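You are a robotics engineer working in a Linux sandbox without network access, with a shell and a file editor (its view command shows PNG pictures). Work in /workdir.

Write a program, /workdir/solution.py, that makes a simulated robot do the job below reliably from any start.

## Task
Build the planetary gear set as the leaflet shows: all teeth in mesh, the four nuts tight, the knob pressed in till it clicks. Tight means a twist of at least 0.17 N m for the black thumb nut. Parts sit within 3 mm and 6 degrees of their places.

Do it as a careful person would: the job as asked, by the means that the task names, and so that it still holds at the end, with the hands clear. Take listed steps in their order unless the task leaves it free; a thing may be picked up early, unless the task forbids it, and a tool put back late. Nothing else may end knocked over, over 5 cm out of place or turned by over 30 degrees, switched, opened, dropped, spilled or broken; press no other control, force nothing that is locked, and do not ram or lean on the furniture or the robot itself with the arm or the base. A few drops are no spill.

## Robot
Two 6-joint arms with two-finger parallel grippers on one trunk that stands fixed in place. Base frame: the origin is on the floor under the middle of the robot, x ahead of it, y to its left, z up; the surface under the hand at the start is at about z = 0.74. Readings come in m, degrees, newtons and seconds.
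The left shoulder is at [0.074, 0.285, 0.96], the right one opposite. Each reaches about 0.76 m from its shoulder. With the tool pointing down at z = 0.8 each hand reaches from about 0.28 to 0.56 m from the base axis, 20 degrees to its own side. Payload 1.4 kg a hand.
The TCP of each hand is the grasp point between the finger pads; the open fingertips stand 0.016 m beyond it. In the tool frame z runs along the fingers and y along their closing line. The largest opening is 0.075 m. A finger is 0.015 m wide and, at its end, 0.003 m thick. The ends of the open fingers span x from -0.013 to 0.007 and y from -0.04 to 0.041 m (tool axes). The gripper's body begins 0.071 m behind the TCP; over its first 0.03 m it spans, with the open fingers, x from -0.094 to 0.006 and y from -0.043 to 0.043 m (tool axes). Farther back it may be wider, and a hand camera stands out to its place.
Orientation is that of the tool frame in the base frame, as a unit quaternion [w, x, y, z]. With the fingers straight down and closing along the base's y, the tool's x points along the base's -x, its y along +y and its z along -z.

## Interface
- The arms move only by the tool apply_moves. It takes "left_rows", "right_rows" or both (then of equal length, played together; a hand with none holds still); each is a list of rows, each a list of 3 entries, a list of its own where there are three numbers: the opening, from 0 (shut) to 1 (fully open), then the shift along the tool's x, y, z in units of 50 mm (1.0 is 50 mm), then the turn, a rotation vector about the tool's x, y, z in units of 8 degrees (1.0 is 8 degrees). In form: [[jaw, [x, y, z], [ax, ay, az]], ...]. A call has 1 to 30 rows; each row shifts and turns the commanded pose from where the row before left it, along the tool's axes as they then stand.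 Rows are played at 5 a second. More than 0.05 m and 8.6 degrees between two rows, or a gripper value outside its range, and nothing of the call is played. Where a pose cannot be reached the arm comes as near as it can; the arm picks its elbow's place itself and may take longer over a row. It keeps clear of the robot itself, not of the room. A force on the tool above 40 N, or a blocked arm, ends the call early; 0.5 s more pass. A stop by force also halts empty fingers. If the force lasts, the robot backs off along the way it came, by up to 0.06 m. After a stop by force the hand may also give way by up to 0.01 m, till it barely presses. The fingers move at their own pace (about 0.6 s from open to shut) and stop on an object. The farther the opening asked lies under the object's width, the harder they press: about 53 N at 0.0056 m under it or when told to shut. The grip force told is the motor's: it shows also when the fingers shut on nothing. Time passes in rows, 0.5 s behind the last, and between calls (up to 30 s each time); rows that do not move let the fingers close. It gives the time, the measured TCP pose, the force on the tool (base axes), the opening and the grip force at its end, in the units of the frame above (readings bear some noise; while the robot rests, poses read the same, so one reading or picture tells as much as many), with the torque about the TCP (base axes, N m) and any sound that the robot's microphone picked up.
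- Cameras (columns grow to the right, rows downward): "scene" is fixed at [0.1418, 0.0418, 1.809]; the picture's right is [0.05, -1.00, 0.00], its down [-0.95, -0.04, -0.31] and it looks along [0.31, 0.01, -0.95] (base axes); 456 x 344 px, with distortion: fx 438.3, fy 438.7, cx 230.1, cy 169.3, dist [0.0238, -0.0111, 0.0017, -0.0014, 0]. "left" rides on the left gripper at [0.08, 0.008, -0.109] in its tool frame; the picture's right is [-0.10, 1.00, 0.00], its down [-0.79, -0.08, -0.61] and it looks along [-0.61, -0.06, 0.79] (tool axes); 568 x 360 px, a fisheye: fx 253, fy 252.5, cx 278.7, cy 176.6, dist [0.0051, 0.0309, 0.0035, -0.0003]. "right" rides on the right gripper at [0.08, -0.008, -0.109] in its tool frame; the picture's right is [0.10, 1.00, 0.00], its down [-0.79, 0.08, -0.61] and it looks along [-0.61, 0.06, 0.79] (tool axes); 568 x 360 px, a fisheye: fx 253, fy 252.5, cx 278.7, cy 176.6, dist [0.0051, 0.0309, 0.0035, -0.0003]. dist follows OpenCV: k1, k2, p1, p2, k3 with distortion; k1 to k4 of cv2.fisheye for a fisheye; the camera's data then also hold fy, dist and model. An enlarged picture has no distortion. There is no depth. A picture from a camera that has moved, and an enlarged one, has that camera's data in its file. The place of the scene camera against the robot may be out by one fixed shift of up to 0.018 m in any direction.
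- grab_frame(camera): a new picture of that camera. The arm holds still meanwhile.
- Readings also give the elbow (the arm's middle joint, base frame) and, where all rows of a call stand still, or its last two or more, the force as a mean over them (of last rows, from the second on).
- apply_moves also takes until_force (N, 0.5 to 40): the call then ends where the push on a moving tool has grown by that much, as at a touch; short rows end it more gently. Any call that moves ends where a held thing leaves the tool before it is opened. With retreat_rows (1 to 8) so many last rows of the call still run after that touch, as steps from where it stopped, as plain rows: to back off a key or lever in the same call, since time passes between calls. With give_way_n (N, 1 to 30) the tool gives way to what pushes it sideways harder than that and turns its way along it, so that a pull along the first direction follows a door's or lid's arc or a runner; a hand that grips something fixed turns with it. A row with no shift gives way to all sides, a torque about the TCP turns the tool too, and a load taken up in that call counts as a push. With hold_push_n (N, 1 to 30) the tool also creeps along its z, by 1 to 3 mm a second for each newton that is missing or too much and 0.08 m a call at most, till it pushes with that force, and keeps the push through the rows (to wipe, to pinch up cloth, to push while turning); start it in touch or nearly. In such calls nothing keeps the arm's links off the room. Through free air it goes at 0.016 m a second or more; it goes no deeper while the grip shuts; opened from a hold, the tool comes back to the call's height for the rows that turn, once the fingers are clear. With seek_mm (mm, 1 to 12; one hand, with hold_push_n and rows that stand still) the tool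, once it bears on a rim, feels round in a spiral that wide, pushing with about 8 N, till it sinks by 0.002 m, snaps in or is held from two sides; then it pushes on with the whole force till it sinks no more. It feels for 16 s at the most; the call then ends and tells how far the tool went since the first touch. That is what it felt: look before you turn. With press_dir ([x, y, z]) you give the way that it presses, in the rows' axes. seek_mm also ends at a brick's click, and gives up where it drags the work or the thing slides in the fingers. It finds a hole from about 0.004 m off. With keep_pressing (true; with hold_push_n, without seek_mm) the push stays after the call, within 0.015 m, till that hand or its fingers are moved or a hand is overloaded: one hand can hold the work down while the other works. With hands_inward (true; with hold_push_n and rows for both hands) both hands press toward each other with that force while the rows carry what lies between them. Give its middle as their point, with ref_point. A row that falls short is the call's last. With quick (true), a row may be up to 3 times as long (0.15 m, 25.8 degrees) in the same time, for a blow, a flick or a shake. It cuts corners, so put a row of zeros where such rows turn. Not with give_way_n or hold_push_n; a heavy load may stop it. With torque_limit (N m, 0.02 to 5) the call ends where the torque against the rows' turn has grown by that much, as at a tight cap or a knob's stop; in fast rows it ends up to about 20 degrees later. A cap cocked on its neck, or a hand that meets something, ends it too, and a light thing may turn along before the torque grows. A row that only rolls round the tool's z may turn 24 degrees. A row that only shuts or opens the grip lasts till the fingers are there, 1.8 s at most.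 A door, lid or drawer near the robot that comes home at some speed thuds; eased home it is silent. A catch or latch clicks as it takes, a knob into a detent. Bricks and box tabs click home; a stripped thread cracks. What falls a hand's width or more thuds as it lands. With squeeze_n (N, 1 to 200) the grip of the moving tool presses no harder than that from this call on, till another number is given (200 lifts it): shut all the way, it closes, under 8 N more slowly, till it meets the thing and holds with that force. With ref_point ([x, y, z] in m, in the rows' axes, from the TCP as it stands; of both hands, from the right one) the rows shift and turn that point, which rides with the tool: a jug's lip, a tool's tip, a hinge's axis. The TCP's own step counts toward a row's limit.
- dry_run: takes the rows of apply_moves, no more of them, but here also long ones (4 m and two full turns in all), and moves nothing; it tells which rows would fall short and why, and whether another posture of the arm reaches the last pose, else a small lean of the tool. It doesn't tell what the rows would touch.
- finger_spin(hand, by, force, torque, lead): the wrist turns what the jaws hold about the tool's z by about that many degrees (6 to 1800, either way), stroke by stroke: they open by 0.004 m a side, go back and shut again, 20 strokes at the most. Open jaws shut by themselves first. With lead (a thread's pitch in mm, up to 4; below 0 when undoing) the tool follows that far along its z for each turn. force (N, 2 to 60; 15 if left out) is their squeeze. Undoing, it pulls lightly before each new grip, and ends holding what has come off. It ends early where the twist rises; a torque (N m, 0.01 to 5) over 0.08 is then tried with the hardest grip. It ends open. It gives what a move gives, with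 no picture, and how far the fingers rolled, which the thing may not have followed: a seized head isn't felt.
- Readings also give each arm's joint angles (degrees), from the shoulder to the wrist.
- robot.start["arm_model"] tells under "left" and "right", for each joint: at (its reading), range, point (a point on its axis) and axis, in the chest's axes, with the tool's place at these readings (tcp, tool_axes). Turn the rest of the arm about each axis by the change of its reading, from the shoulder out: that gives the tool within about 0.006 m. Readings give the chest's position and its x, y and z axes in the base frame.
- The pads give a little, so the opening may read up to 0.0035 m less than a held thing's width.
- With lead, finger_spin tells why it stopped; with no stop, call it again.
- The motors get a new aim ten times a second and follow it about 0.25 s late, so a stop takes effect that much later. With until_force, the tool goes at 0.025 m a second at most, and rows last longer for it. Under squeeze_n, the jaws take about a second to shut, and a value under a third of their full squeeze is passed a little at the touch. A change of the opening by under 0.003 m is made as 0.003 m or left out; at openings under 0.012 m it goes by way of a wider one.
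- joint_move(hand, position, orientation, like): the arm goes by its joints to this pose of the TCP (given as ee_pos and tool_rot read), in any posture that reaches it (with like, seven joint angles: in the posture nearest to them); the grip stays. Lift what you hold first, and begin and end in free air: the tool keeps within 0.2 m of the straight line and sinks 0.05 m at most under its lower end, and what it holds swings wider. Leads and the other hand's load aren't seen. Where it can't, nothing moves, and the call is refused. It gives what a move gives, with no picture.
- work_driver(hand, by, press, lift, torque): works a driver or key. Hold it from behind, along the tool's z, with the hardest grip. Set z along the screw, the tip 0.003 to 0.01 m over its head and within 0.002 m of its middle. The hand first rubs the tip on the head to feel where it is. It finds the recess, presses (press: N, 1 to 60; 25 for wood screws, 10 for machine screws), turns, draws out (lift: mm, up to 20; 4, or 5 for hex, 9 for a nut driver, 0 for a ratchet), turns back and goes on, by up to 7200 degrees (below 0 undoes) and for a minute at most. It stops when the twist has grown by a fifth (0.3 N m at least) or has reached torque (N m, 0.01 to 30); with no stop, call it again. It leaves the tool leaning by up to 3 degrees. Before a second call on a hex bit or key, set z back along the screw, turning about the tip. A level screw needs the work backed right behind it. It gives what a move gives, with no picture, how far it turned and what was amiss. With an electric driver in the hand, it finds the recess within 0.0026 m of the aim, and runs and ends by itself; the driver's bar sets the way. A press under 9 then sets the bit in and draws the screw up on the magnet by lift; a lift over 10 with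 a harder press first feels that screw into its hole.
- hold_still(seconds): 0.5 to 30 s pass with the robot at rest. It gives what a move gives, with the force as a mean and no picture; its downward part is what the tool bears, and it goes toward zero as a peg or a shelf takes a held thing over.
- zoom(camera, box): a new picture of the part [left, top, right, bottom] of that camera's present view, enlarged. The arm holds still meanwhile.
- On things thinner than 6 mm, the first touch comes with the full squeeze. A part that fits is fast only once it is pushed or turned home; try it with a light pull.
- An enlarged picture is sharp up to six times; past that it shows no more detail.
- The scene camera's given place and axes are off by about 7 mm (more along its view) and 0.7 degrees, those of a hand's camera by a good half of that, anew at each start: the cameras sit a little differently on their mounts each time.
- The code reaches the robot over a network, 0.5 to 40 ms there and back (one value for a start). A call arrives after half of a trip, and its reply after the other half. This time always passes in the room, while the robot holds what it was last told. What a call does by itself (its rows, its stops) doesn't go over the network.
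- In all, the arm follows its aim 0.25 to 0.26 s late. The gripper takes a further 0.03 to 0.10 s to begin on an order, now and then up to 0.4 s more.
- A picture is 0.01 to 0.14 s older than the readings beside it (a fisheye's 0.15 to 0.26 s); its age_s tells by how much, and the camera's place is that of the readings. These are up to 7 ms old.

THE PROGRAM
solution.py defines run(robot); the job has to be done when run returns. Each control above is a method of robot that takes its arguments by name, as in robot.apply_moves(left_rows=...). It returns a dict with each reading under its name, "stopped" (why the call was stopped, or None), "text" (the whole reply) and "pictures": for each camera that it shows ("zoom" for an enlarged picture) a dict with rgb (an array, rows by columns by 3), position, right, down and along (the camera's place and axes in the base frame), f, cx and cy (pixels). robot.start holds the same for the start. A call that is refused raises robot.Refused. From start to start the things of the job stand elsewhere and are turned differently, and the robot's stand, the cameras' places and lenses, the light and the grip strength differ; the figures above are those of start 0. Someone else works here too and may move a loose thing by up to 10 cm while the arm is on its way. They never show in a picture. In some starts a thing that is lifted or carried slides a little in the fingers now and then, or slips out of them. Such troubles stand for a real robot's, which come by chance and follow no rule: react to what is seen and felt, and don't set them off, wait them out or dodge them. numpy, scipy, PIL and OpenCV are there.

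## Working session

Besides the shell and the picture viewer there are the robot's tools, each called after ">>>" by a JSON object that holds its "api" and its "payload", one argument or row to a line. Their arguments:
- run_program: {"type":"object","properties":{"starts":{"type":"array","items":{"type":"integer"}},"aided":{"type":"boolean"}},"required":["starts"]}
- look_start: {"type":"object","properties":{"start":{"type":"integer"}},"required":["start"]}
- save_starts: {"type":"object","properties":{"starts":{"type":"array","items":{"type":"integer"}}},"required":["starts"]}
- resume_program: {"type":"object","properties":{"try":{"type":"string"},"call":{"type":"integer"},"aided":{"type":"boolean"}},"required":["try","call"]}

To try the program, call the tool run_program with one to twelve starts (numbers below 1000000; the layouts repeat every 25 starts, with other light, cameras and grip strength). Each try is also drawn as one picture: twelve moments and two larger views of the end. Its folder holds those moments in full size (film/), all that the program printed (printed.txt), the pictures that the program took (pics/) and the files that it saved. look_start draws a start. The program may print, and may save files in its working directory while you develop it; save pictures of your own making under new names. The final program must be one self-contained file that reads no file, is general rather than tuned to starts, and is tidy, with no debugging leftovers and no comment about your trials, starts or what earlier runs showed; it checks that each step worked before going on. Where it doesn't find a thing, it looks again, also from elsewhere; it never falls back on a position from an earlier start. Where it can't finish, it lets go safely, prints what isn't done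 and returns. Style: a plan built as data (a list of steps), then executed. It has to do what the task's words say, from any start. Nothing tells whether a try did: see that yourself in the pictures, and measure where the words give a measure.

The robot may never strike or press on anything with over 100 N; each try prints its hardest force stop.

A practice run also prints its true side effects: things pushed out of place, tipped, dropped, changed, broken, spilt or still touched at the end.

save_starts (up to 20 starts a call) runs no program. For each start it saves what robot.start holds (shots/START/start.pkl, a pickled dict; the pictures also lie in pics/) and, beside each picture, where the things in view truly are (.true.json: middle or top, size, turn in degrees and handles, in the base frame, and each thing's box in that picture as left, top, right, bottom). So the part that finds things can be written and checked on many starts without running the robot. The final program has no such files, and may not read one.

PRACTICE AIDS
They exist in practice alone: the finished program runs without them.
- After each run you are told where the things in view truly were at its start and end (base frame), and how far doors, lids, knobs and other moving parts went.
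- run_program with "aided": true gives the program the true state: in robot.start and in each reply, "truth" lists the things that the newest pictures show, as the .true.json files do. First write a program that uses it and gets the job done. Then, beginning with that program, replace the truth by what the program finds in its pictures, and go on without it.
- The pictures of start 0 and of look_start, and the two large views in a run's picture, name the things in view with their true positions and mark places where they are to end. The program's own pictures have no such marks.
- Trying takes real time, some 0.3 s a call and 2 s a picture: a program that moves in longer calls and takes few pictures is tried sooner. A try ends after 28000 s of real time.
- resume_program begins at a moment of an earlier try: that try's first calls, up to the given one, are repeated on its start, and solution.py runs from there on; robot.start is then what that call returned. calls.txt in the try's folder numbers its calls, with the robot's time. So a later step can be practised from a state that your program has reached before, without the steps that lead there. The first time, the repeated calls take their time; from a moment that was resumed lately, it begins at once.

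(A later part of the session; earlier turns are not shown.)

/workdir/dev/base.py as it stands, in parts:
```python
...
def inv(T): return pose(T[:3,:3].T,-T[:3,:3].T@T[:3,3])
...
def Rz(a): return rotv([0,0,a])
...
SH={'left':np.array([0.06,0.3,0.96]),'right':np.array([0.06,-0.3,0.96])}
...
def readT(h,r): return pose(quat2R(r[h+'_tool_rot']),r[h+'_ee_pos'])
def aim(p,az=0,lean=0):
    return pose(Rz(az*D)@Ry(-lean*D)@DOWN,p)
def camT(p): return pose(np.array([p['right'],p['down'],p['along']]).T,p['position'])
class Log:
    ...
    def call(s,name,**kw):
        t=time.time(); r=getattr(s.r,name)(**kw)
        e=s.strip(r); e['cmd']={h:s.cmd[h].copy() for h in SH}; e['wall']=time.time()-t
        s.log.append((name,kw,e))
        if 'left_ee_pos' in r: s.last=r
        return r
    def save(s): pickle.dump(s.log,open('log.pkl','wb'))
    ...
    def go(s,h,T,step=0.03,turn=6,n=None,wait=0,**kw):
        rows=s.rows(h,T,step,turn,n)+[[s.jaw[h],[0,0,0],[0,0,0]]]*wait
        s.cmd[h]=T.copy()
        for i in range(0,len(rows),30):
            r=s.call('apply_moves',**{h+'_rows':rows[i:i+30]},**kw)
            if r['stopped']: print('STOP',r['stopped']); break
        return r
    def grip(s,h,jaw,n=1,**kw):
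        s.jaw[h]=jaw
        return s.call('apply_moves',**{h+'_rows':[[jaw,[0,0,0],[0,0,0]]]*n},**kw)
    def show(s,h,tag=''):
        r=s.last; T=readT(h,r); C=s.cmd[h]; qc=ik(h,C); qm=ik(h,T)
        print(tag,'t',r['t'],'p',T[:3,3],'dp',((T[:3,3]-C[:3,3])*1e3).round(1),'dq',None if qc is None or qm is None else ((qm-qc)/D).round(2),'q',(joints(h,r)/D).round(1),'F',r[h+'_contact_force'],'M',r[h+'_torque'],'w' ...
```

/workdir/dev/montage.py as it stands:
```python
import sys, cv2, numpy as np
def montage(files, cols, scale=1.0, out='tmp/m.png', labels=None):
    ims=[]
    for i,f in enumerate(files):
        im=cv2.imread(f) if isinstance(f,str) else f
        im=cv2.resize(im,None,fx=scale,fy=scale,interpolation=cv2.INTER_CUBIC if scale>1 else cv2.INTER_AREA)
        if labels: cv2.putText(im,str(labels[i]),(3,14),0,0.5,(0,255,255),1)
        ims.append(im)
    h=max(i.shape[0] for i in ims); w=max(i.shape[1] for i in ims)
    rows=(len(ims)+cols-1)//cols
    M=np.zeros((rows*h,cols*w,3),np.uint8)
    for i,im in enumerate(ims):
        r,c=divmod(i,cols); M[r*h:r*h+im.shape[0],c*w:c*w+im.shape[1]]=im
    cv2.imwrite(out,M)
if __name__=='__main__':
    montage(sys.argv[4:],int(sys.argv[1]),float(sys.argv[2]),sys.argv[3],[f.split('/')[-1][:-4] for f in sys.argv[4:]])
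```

View /workdir/tmp/m.png

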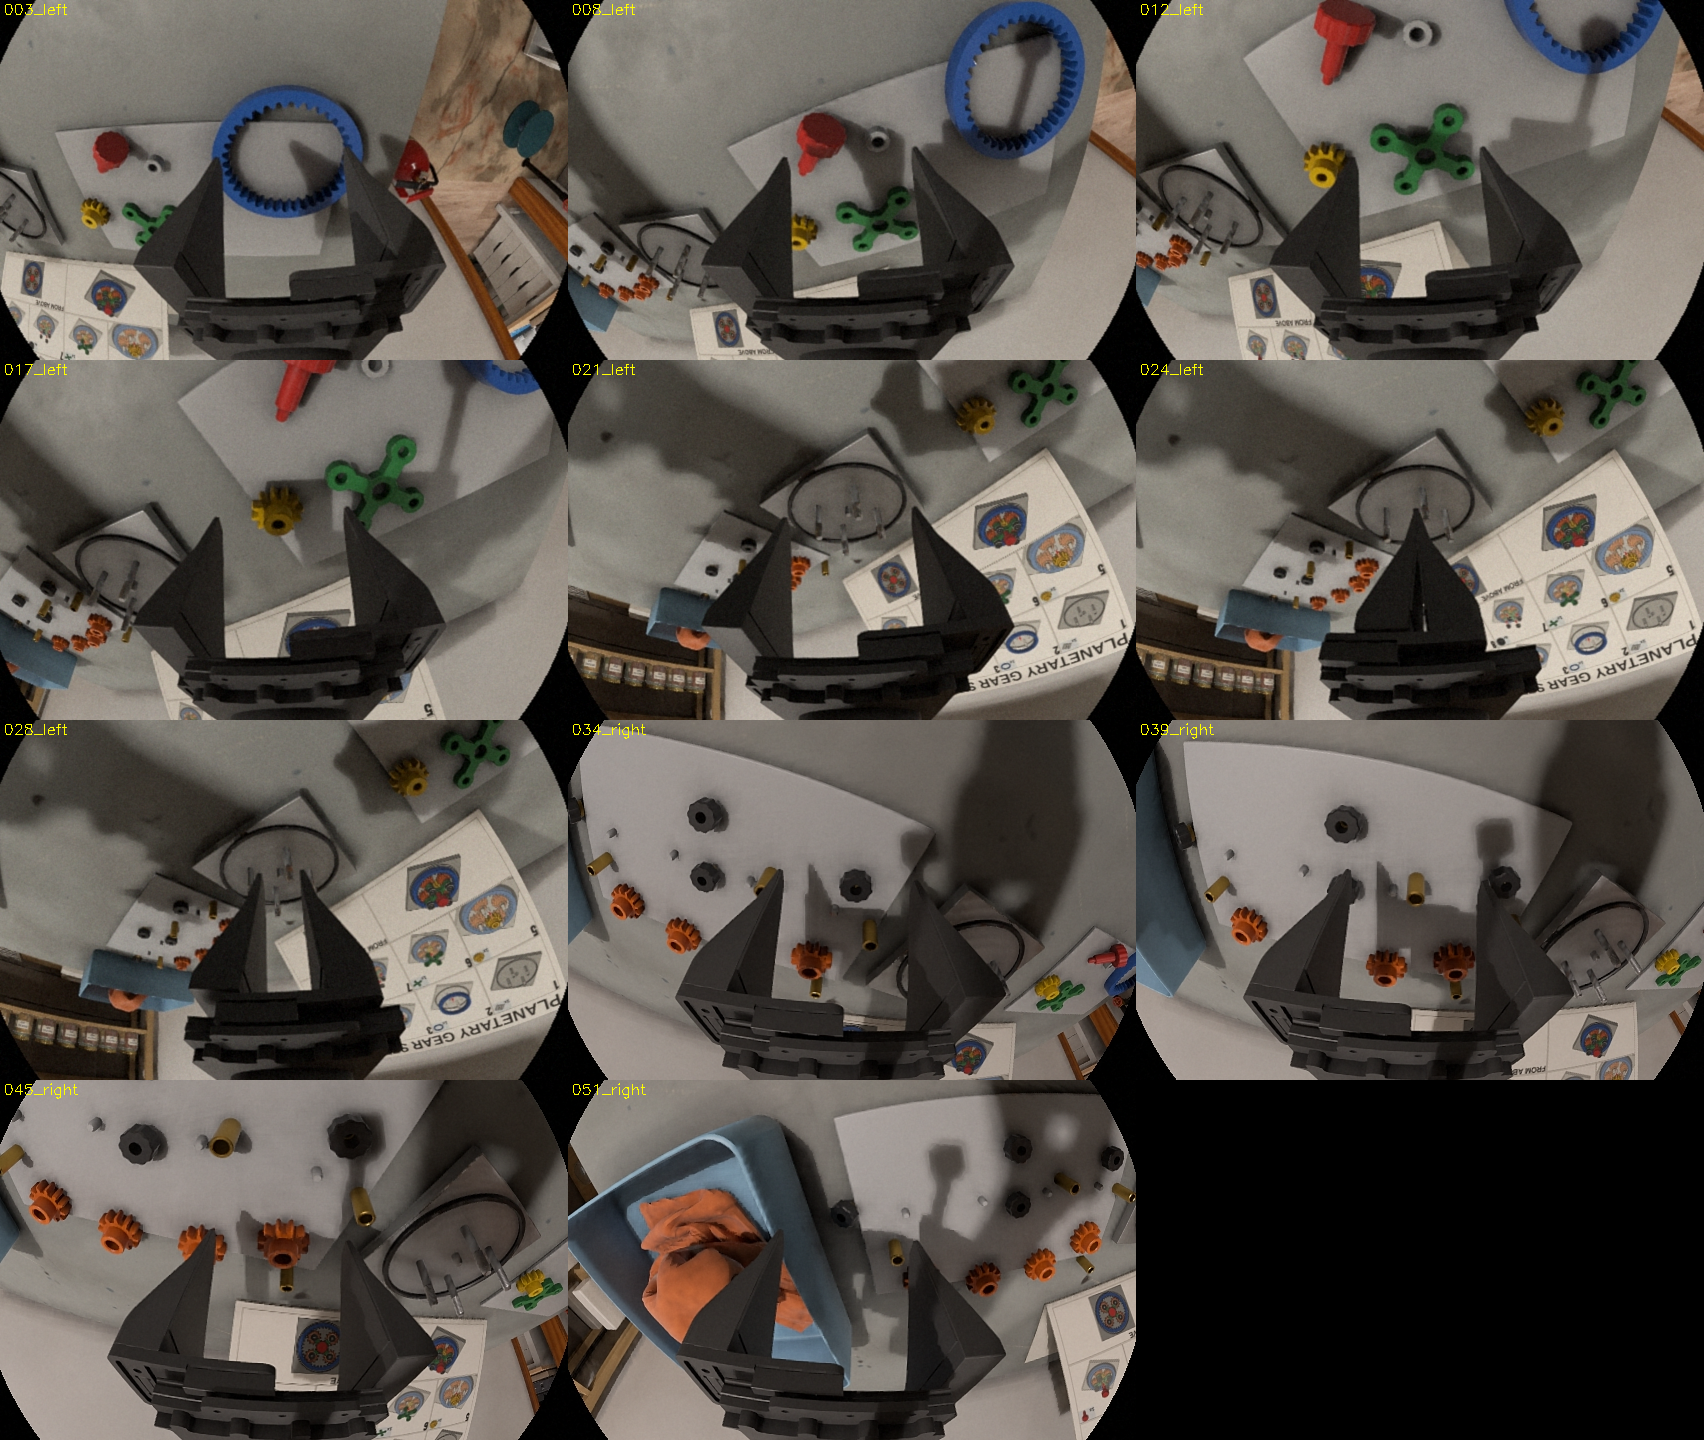

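View /workdir/tmp/m2.png

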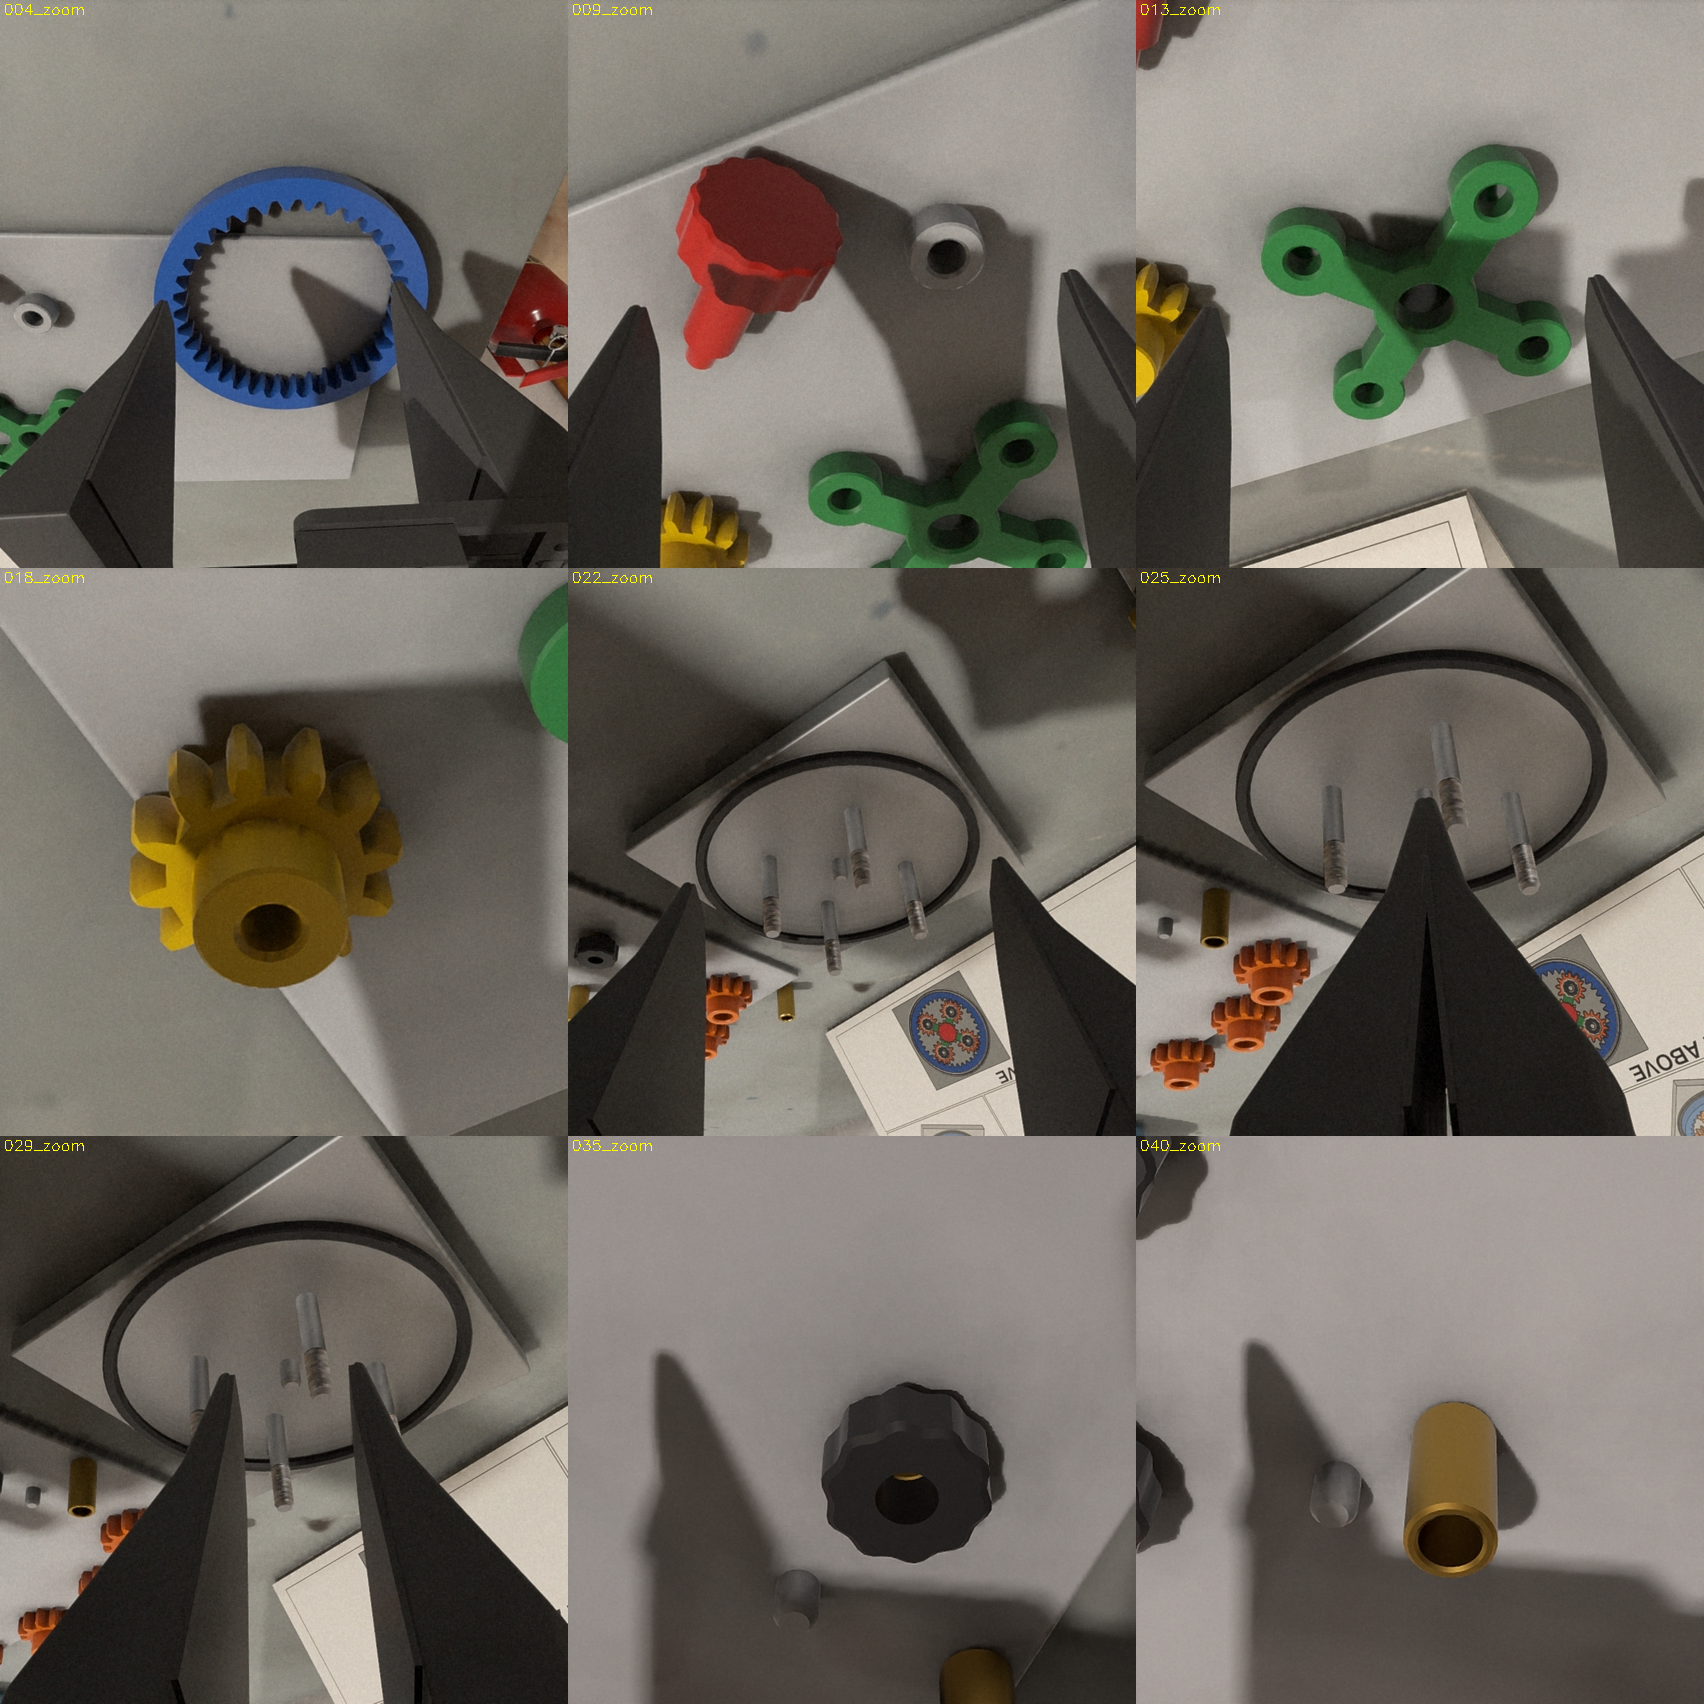

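```bash
cd /workdir
cat >> dev/base.py <<'E'
def proj(p,X):
    c=(np.atleast_2d(X)-p['position'])@np.array([p['right'],p['down'],p['along']]).T
    if p.get('model')=='fisheye':
        r=np.hypot(c[:,0],c[:,1]); th=np.arctan2(r,c[:,2]); k=p['dist']
        td=th*(1+k[0]*th**2+k[1]*th**4+k[2]*th**6+k[3]*th**8)
        return np.c_[p['cx']+p['f']*td*c[:,0]/r,p['cy']+p['fy']*td*c[:,1]/r]
    return np.c_[p['cx']+p['f']*c[:,0]/c[:,2],p['cy']+p.get('fy',p['f'])*c[:,1]/c[:,2]]
def azim(h,X): return np.degrees(np.arctan2(X[1]-SH[h][1],X[0]-SH[h][0]))
def look(L,cam,X,size):
    if cam=='scene': p=L.r.start['pictures']['scene'] if 'scene' in L.r.start.get('pictures',{}) else L.call('grab_frame',camera=cam)['pictures'][cam]
    else:
        p=dict(HC); T=readT(cam,L.last)@CAM[cam]; p.update(position=T[:3,3],right=T[:3,0],down=T[:3,1],along=T[:3,2])
    u=proj(p,np.array(X))[0]; d=np.linalg.norm(np.array(X)-p['position']); s=p['f']*size/d/2
    W,H=(456,344) if cam=='scene' else (568,360)
    b=[int(max(0,u[0]-s)),int(max(0,u[1]-s)),int(min(W,u[0]+s)),int(min(H,u[1]+s))]
    return L.call('zoom',camera=cam,box=b)['pictures']['zoom']
HC=dict(f=253.,fy=252.5,cx=278.7,cy=176.6,dist=[0.0051,0.0309,0.0035,-0.0003],model='fisheye')
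CAM={}
def setcam(start):
    for h in SH: CAM[h]=inv(readT(h,start))@camT(start['pictures'][h])
    HC.update({k:start['pictures']['left'][k] for k in HC})
E
cat dev/base.py > solution.py; cat >> solution.py <<'E'
def run(robot):
    L=Log(robot); setcam(robot.start); h='left'
    if robot.start['pictures']['scene']['position'][1]>0.5:
        X=np.array([0.40,0.45,0.95])
        for az in (0,-70,90):
            L.go(h,aim(X,az,0)); look(L,'scene',X+[0,0,0.08],0.33); look(L,'scene',X+[0,0,0.03],0.14)
        L.go(h,aim([0.42,0.20,0.93],-90,0)); L.go('right',aim([0.42,-0.05,0.95],90,50))
        look(L,'right',[0.42,0.20,0.97],0.2); look(L,'left',[0.42,-0.05,0.97],0.2)
        L.go(h,aim([0.42,0.20,0.93],0,0)); look(L,'right',[0.42,0.20,0.97],0.2)
        L.go(h,aim([0.42,0.20,0.93],80,0)); look(L,'right',[0.42,0.20,0.97],0.2)
    else:
        L.jaw[h]=0
        X=np.array([0.33,0.05,0.80]); a=azim(h,X)
        L.go(h,aim(X,a,0)); L.show(h)
        for z in (0.765,0.755,0.745,0.735,0.725,0.715):
            X[2]=z; L.go(h,aim(X,a,0),step=0.005,wait=3); L.show(h,z)
        X[2]=0.86; L.go(h,aim(X,a,0))
        L.jaw[h]=0.45
        X=np.array([0.513,-0.01,0.79])+Rz(-9*D)@[-0.0255,0.0255,0]; a=azim(h,X)
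        L.go(h,aim(X+[0,0,0.05],a,15),wait=2); look(L,h,X,0.12)
        L.go(h,aim(X,a,15),wait=2); look(L,h,X,0.12); L.show(h)
        L.grip(h,0,4); L.show(h); look(L,h,X,0.12)
        for i in range(8):
            X[0]-=0.02; L.go(h,aim(X,a,15),step=0.005,wait=2); L.show(h,'pull')
        L.grip(h,0.45,4); L.go(h,aim(X+[0,0,0.1],a,15))
    L.save()
E
```

```text
(no output)
```

>>> {"api": "run_program", "payload": {
  "starts": [0,15]
}}

```text
start 0: the program ran to its end; ended at 38 s after 24 calls; force stops 0; side effects: none; picture: runs/007_start0/film.png
truly, at the start (base frame, m): gear base middle [0.513, -0.01, 0.769], turned -9.0 degrees; ring gear middle [0.421, 0.398, 0.754], turned -142.0 degrees; sun gear middle [0.508, 0.169, 0.758], turned 133.0 degrees; cross bridge middle [0.527, 0.249, 0.751], turned 91.0 degrees; brass bushing middle [0.497, -0.128, 0.759], turned 106.0 degrees; planet gear middle [0.555, -0.162, 0.758], turned -90.0 degrees; brass bushing middle [0.598, -0.144, 0.753], turned 33.0 degrees; planet gear middle [0.582, -0.223, 0.758], turned -21.0 degrees; brass bushing middle [0.524, -0.392, 0.759], turned -174.0 degrees; planet gear middle [0.586, -0.298, 0.758], turned -154.0 degrees; brass bushing middle [0.479, -0.219, 0.759], turned 120.0 degrees; planet gear middle [0.569, -0.369, 0.758], turned 11.0 degrees; black thumb nut middle [0.459, -0.157, 0.753], turned 65.0 degrees; black thumb nut middle [0.444, -0.276, 0.753], turned 93.0 degrees; black thumb nut middle [0.497, -0.271, 0.753], turned -51.0 degrees; black thumb nut middle [0.481, -0.429, 0.75], turned 123.0 degrees
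truly, at the end (base frame, m): gear base middle [0.408, 0.03, 0.769], turned 57.0 degrees; ring gear middle [0.421, 0.398, 0.754], turned -142.0 degrees; sun gear middle [0.508, 0.169, 0.758], turned 133.0 degrees; cross bridge middle [0.527, 0.249, 0.751], turned 91.0 degrees; brass bushing middle [0.497, -0.128, 0.759], turned 106.0 degrees; planet gear middle [0.555, -0.162, 0.758], turned -90.0 degrees; brass bushing middle [0.598, -0.144, 0.753], turned 33.0 degrees; planet gear middle [0.582, -0.223, 0.758], turned -21.0 degrees; brass bushing middle [0.524, -0.392, 0.759], turned -174.0 degrees; planet gear middle [0.586, -0.298, 0.758], turned -154.0 degrees; brass bushing middle [0.479, -0.219, 0.759], turned 120.0 degrees; planet gear middle [0.569, -0.369, 0.758], turned 11.0 degrees; black thumb nut middle [0.459, -0.157, 0.753], turned 65.0 degrees; black thumb nut middle [0.444, -0.276, 0.753], turned 93.0 degrees; black thumb nut middle [0.497, -0.271, 0.753], turned -51.0 degrees; black thumb nut middle [0.481, -0.429, 0.75], turned 123.0 degrees
2] w 0.0 38.7
0.735 t 9.9 p [0.3316 0.0466 0.7551] dp [ 1.6 -3.4 20.1] dq [-0.29 -2.63 -0.73  2.73 -0.25 -0.37] q [-43.1  45.7  94.1  39.6  -0.2  -0.4] F [-0.6, 0.6, 9.4] M [-0.05, -0.06, 0.0] w 0.0 39.3
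0.725 t 11.7 p [0.3318 0.0469 0.7543] dp [ 1.8 -3.1 29.3] dq [-0.22 -3.95 -0.78  4.1  -0.25 -0.46] q [-43.   45.8  94.1  39.5  -0.2  -0.4] F [-2.2, 0.1, 14.4] M [-0.03, -0.05, 0.02] w 0.0 38.0
0.715 t 13.3 p [0.3317 0.0467 0.7539] dp [ 1.7 -3.3 38.9] dq [-0.23 -4.96 -1.46  6.24 -0.19 -0.46] q [-43.   46.3  93.5  40.1  -0.2  -0.4] F [-2.2, 0.5, 18.3] M [-0.08, -0.11, 0.04] w 0.0 38.5
 t 18.3 p [0.4929 0.0192 0.7974] dp [1.1 0.  7.4] dq [-0.01 -1.08  0.41  0.02 -0.17  0.3 ] q [-33.1  59.4  56.6  48.4  -0.2   0.3] F [0.6, -0.8, 0.6] M [0.01, -0.01, -0.03] w 0.0339 0.0
 t 20.0 p [0.4888 0.0159 0.7934] dp [-3.  -3.3  3.4] dq [ 0.14 -1.01  1.21 -0.63  1.92 -0.09] q [-32.9  59.4  57.6  47.6   2.   -0.1] F [-0.9, 0.6, 0.7] M [-0.41, 0.34, -0.03] w 0.0076 53.3
pull t 21.9 p [0.4822 0.0172 0.7939] dp [10.4 -2.   3.9] dq [ 1.16  0.18 -1.05 -1.04  2.11  0.1 ] q [-33.2  55.9  64.4  42.9   1.7  -1.1] F [4.1, 1.7, 1.7] M [-0.66, 0.4, 0.01] w 0.0076 53.3
pull t 23.8 p [0.4679 0.0208 0.7954] dp [16.1  1.6  5.4] dq [ 1.62  0.14 -1.31 -1.19  1.13  0.01] q [-34.   51.8  71.8  39.    0.4  -2.5] F [4.2, 2.5, 3.1] M [-0.71, 0.38, 0.03] w 0.0076 52.8
pull t 25.8 p [0.4485 0.0235 0.7969] dp [16.7  4.3  6.9] dq [ 1.76 -0.06 -1.39 -0.56  0.32 -0.33] q [-35.3  47.9  78.6  36.5  -0.7  -4.3] F [3.5, 2.3, 1.9] M [-0.75, 0.27, 0.1] w 0.0076 52.9
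pull t 27.6 p [0.424  0.0255 0.7949] dp [12.2  6.3  4.9] dq [ 1.53 -0.04 -1.09  0.26 -0.15 -0.06] q [-37.   44.7  84.9  34.6  -1.6  -5.5] F [2.6, 4.1, 2.2] M [-0.57, 0.33, 0.02] w 0.0076 53.3
pull t 29.6 p [0.4117 0.0236 0.7962] dp [19.9  4.4  6.2] dq [ 1.55  0.05 -1.44 -0.86 -1.33  0.34] q [-38.7  41.7  90.1  31.   -3.2  -6.6] F [3.2, 2.8, 2.0] M [-0.51, 0.21, 0.09] w 0.0076 52.6
pull t 31.5 p [0.3953 0.0204 0.7966] dp [23.5  1.2  6.6] dq [ 1.5   0.14 -1.6  -1.66 -1.65  0.55] q [-40.5  38.9  94.9  28.2  -3.9  -8.1] F [4.3, 1.2, 0.0] M [-0.35, 0.15, 0.03] w 0.0073 52.6
pull t 33.4 p [0.3802 0.0168 0.7968] dp [28.4 -2.4  6.8] dq [ 1.59  0.22 -1.6  -2.96 -2.04  0.32] q [-42.3  36.3  99.6  24.9  -4.8 -10.2] F [5.1, 1.0, -1.2] M [-0.3, 0.22, 0.07] w 0.0073 52.8
pull t 35.3 p [0.3598 0.0124 0.7963] dp [28.  -6.8  6.3] dq [ 1.39  0.24 -1.43 -3.7  -1.81  0.15] q [-44.6  33.9 104.1  22.6  -5.1 -12.3] F [6.5, 0.0, 0.1] M [-0.37, 0.13, 0.09] w 0.0073 53.1

start 15: the program ran to its end; ended at 28 s after 17 calls; force stops 0; side effects: none; picture: runs/007_start15/film.png
truly, at the start (base frame, m): gear base middle [0.544, 0.139, 0.769], turned -98.0 degrees; ring gear middle [0.509, 0.558, 0.754], turned -136.0 degrees; sun gear middle [0.444, 0.353, 0.757], turned 102.0 degrees; cross bridge middle [0.555, 0.346, 0.751], turned -60.0 degrees; brass bushing middle [0.514, 0.027, 0.759], turned 39.0 degrees; planet gear middle [0.585, 0.012, 0.758], turned -104.0 degrees; brass bushing middle [0.544, -0.267, 0.759], turned 97.0 degrees; planet gear middle [0.605, -0.084, 0.758], turned -79.0 degrees; brass bushing middle [0.635, -0.037, 0.759], turned -64.0 degrees; planet gear middle [0.605, -0.156, 0.758], turned -68.0 degrees; brass bushing middle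 [0.549, -0.187, 0.759], turned -62.0 degrees; planet gear middle [0.605, -0.228, 0.758], turned -57.0 degrees; black thumb nut middle [0.534, -0.124, 0.753], turned 173.0 degrees; black thumb nut middle [0.467, -0.279, 0.748], turned -8.0 degrees; black thumb nut middle [0.498, -0.184, 0.753], turned -159.0 degrees; black thumb nut middle [0.472, -0.137, 0.753], turned 155.0 degrees
truly, at the end (base frame, m): gear base middle [0.544, 0.139, 0.769], turned -98.0 degrees; ring gear middle [0.509, 0.558, 0.754], turned -136.0 degrees; sun gear middle [0.444, 0.353, 0.757], turned 102.0 degrees; cross bridge middle [0.555, 0.346, 0.751], turned -60.0 degrees; brass bushing middle [0.514, 0.027, 0.759], turned 39.0 degrees; planet gear middle [0.585, 0.012, 0.758], turned -104.0 degrees; brass bushing middle [0.544, -0.267, 0.759], turned 97.0 degrees; planet gear middle [0.605, -0.084, 0.758], turned -79.0 degrees; brass bushing middle [0.635, -0.037, 0.759], turned -64.0 degrees; planet gear middle [0.605, -0.156, 0.758], turned -68.0 degrees; brass bushing middle [0.549, -0.187, 0.759], turned -62.0 degrees; planet gear middle [0.605, -0.228, 0.758], turned -57.0 degrees; black thumb nut middle [0.534, -0.124, 0.753], turned 173.0 degrees; black thumb nut middle [0.467, -0.279, 0.748], turned -8.0 degrees; black thumb nut middle [0.498, -0.184, 0.753], turned -159.0 degrees; black thumb nut middle [0.472, -0.137, 0.753], turned 155.0 degrees
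```

```bash
cd /workdir; ls runs; ls -l --time-style=full-iso runs/*_start15/{solution.py,log.pkl} $(ls -d runs/*_start0 | tail -1)/{solution.py,log.pkl}; cat $(ls -d runs/*_start0 | tail -1)/printed.txt | cut -c1-200; python3 dev/montage.py 4 0.8 tmp/m.png runs/*_start15/pics/*zoom.png
```

```text
002_start1
004_start0
005_start0
006_start0
007_start0
007_start15
-rw-r--r-- 1 agent agent 63667 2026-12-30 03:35:38.657594292 +0000 runs/007_start0/log.pkl
-rw-r--r-- 1 agent agent  6460 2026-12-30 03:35:03.640330256 +0000 runs/007_start0/solution.py
-rw-r--r-- 1 agent agent 37851 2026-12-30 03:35:26.550491187 +0000 runs/007_start15/log.pkl
-rw-r--r-- 1 agent agent  6460 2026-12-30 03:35:04.460978182 +0000 runs/007_start15/solution.py
 t 2.1 p [0.3308 0.0488 0.8047] dp [ 0.8 -1.2  4.7] dq [-0.1  -1.16  0.62 -0.51 -0.17 -0.19] q [-42.9  39.2  92.7  47.1  -0.2  -0.3] F [0.4, 0.1, 0.3] M [0.04, 0.01, 0.02] w 0.0 38.6
0.765 t 4.8 p [0.3313 0.047  0.7699] dp [ 1.3 -3.   4.9] dq [-0.23 -0.65 -0.27  0.24 -0.15 -0.32] q [-43.   43.7  93.9  41.8  -0.2  -0.4] F [0.2, -0.2, 0.1] M [0.02, 0.06, 0.02] w 0.0 39.2
0.755 t 6.5 p [0.332  0.0468 0.7612] dp [ 2.  -3.2  6.2] dq [-0.19 -0.72 -0.49  0.53 -0.15 -0.27] q [-43.   44.9  94.   40.4  -0.2  -0.4] F [-1.1, 0.0, 0.6] M [0.03, 0.01, 0.03] w 0.0 38.5
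0.745 t 8.2 p [0.332  0.0467 0.756 ] dp [ 2.  -3.3 11. ] dq [-0.21 -1.24 -0.81  1.53 -0.21 -0.44] q [-43.   45.6  94.1  39.7  -0.2  -0.4] F [-0.7, 0.1, 4.7] M [0.02, 0.0, -0.02] w 0.0 38.7
0.735 t 9.9 p [0.3316 0.0466 0.7551] dp [ 1.6 -3.4 20.1] dq [-0.29 -2.63 -0.73  2.73 -0.25 -0.37] q [-43.1  45.7  94.1  39.6  -0.2  -0.4] F [-0.6, 0.6, 9.4] M [-0.05, -0.06, 0.0] w 0.0 39.3
0.725 t 11.7 p [0.3318 0.0469 0.7543] dp [ 1.8 -3.1 29.3] dq [-0.22 -3.95 -0.78  4.1  -0.25 -0.46] q [-43.   45.8  94.1  39.5  -0.2  -0.4] F [-2.2, 0.1, 14.4] M [-0.03, -0.05, 0.02] w 0.0 38.0
0.715 t 13.3 p [0.3317 0.0467 0.7539] dp [ 1.7 -3.3 38.9] dq [-0.23 -4.96 -1.46  6.24 -0.19 -0.46] q [-43.   46.3  93.5  40.1  -0.2  -0.4] F [-2.2, 0.5, 18.3] M [-0.08, -0.11, 0.04] w 0.0 38.5
 t 18.3 p [0.4929 0.0192 0.7974] dp [1.1 0.  7.4] dq [-0.01 -1.08  0.41  0.02 -0.17  0.3 ] q [-33.1  59.4  56.6  48.4  -0.2   0.3] F [0.6, -0.8, 0.6] M [0.01, -0.01, -0.03] w 0.0339 0.0
 t 20.0 p [0.4888 0.0159 0.7934] dp [-3.  -3.3  3.4] dq [ 0.14 -1.01  1.21 -0.63  1.92 -0.09] q [-32.9  59.4  57.6  47.6   2.   -0.1] F [-0.9, 0.6, 0.7] M [-0.41, 0.34, -0.03] w 0.0076 53.3
pull t 21.9 p [0.4822 0.0172 0.7939] dp [10.4 -2.   3.9] dq [ 1.16  0.18 -1.05 -1.04  2.11  0.1 ] q [-33.2  55.9  64.4  42.9   1.7  -1.1] F [4.1, 1.7, 1.7] M [-0.66, 0.4, 0.01] w 0.0076 53.3
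pull t 23.8 p [0.4679 0.0208 0.7954] dp [16.1  1.6  5.4] dq [ 1.62  0.14 -1.31 -1.19  1.13  0.01] q [-34.   51.8  71.8  39.    0.4  -2.5] F [4.2, 2.5, 3.1] M [-0.71, 0.38, 0.03] w 0.0076 52.8
pull t 25.8 p [0.4485 0.0235 0.7969] dp [16.7  4.3  6.9] dq [ 1.76 -0.06 -1.39 -0.56  0.32 -0.33] q [-35.3  47.9  78.6  36.5  -0.7  -4.3] F [3.5, 2.3, 1.9] M [-0.75, 0.27, 0.1] w 0.0076 52.9
pull t 27.6 p [0.424  0.0255 0.7949] dp [12.2  6.3  4.9] dq [ 1.53 -0.04 -1.09  0.26 -0.15 -0.06] q [-37.   44.7  84.9  34.6  -1.6  -5.5] F [2.6, 4.1, 2.2] M [-0.57, 0.33, 0.02] w 0.0076 53.3
pull t 29.6 p [0.4117 0.0236 0.7962] dp [19.9  4.4  6.2] dq [ 1.55  0.05 -1.44 -0.86 -1.33  0.34] q [-38.7  41.7  90.1  31.   -3.2  -6.6] F [3.2, 2.8, 2.0] M [-0.51, 0.21, 0.09] w 0.0076 52.6
pull t 31.5 p [0.3953 0.0204 0.7966] dp [23.5  1.2  6.6] dq [ 1.5   0.14 -1.6  -1.66 -1.65  0.55] q [-40.5  38.9  94.9  28.2  -3.9  -8.1] F [4.3, 1.2, 0.0] M [-0.35, 0.15, 0.03] w 0.0073 52.6
pull t 33.4 p [0.3802 0.0168 0.7968] dp [28.4 -2.4  6.8] dq [ 1.59  0.22 -1.6  -2.96 -2.04  0.32] q [-42.3  36.3  99.6  24.9  -4.8 -10.2] F [5.1, 1.0, -1.2] M [-0.3, 0.22, 0.07] w 0.0073 52.8
pull t 35.3 p [0.3598 0.0124 0.7963] dp [28.  -6.8  6.3] dq [ 1.39  0.24 -1.43 -3.7  -1.81  0.15] q [-44.6  33.9 104.1  22.6  -5.1 -12.3] F [6.5, 0.0, 0.1] M [-0.37, 0.13, 0.09] w 0.0073 53.1
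```

View /workdir/tmp/m.png

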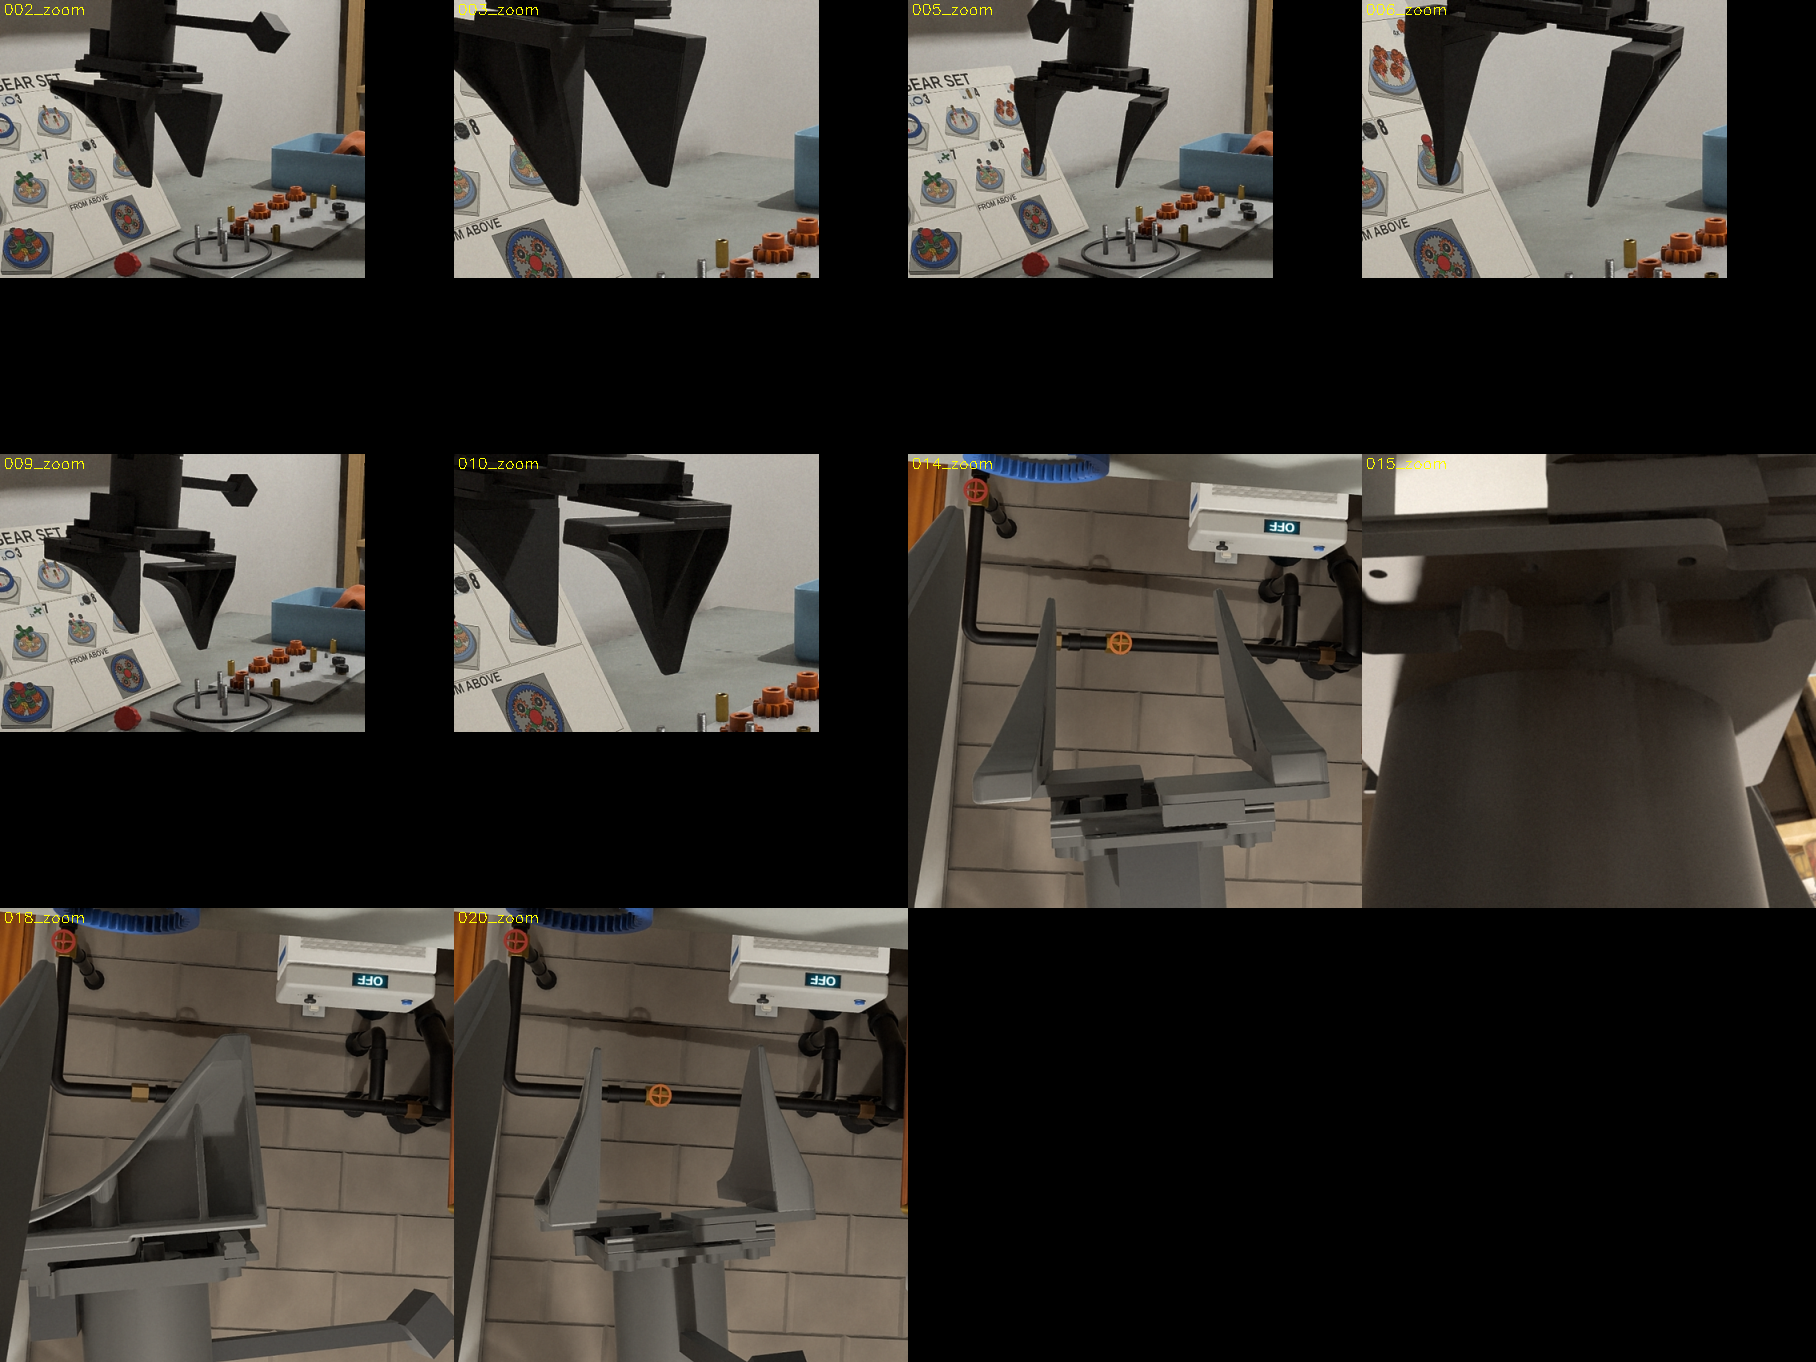

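```bash
cd /workdir
cat > dev/ld.py <<'E'
import sys,glob,json,pickle,os; sys.path.insert(0,'/workdir/dev')
from base import *
def load(run):
    log=pickle.load(open(run+'/log.pkl','rb'))
    fs=sorted(f for f in glob.glob(run+'/pics/*.png') if not os.path.basename(f).startswith('000_'))
    pics=[]; last=log[0][2]; k=0
    for name,kw,r in log[1:]:
        if 'left_ee_pos' in r: last=r
        for c,p in r['pictures'].items():
            p=dict(p); p['file']=fs[k]; k+=1; p['rgb']=cv2.imread(p['file'])[:,:,::-1].copy(); p['read']=last; p['cam']=kw['camera']; p['kw']=kw; pics.append(p)
    return log,pics
E
python3 - <<'E'
import sys; sys.path.insert(0,'/workdir/dev')
from ld import *
from montage import montage
log,pics=load('/workdir/runs/007_start15')
out=[]
for i,(ax,val) in ((8,(1,-0.0375)),(6,(0,-0.005)),(9,(0,0.005))):
    p=pics[i]; T=readT('left',p['read'])
    a=np.arange(-0.11,0.11,0.00035); b=np.arange(-0.15,0.03,0.00035)
    A,B=np.meshgrid(a,b); X=np.zeros(A.shape+(3,)); X[...,2]=B; X[...,ax]=val; X[...,1-ax]=A
    u=proj(p,X.reshape(-1,3)@T[:3,:3].T+T[:3,3]).reshape(A.shape+(2,)).astype(np.float32)
    im=cv2.remap(p['rgb'][:,:,::-1].copy(),u[...,0],u[...,1],cv2.INTER_LINEAR)
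    for v in np.arange(-0.10,0.11,0.01):
        x=int((v+0.11)/0.00035); cv2.line(im,(x,0),(x,999),(0,255,0) if abs(v)>1e-6 else (0,0,255),1) if round(v*100)%2==0 else None
    for v in np.arange(-0.14,0.03,0.02):
        y=int((v+0.15)/0.00035); cv2.line(im,(0,y),(999,y),(0,255,0) if abs(v)>1e-6 else (0,0,255),1)
    out.append(im)
montage(out,3,1.0,'/workdir/tmp/m.png')
E
```

```text
(no output)
```

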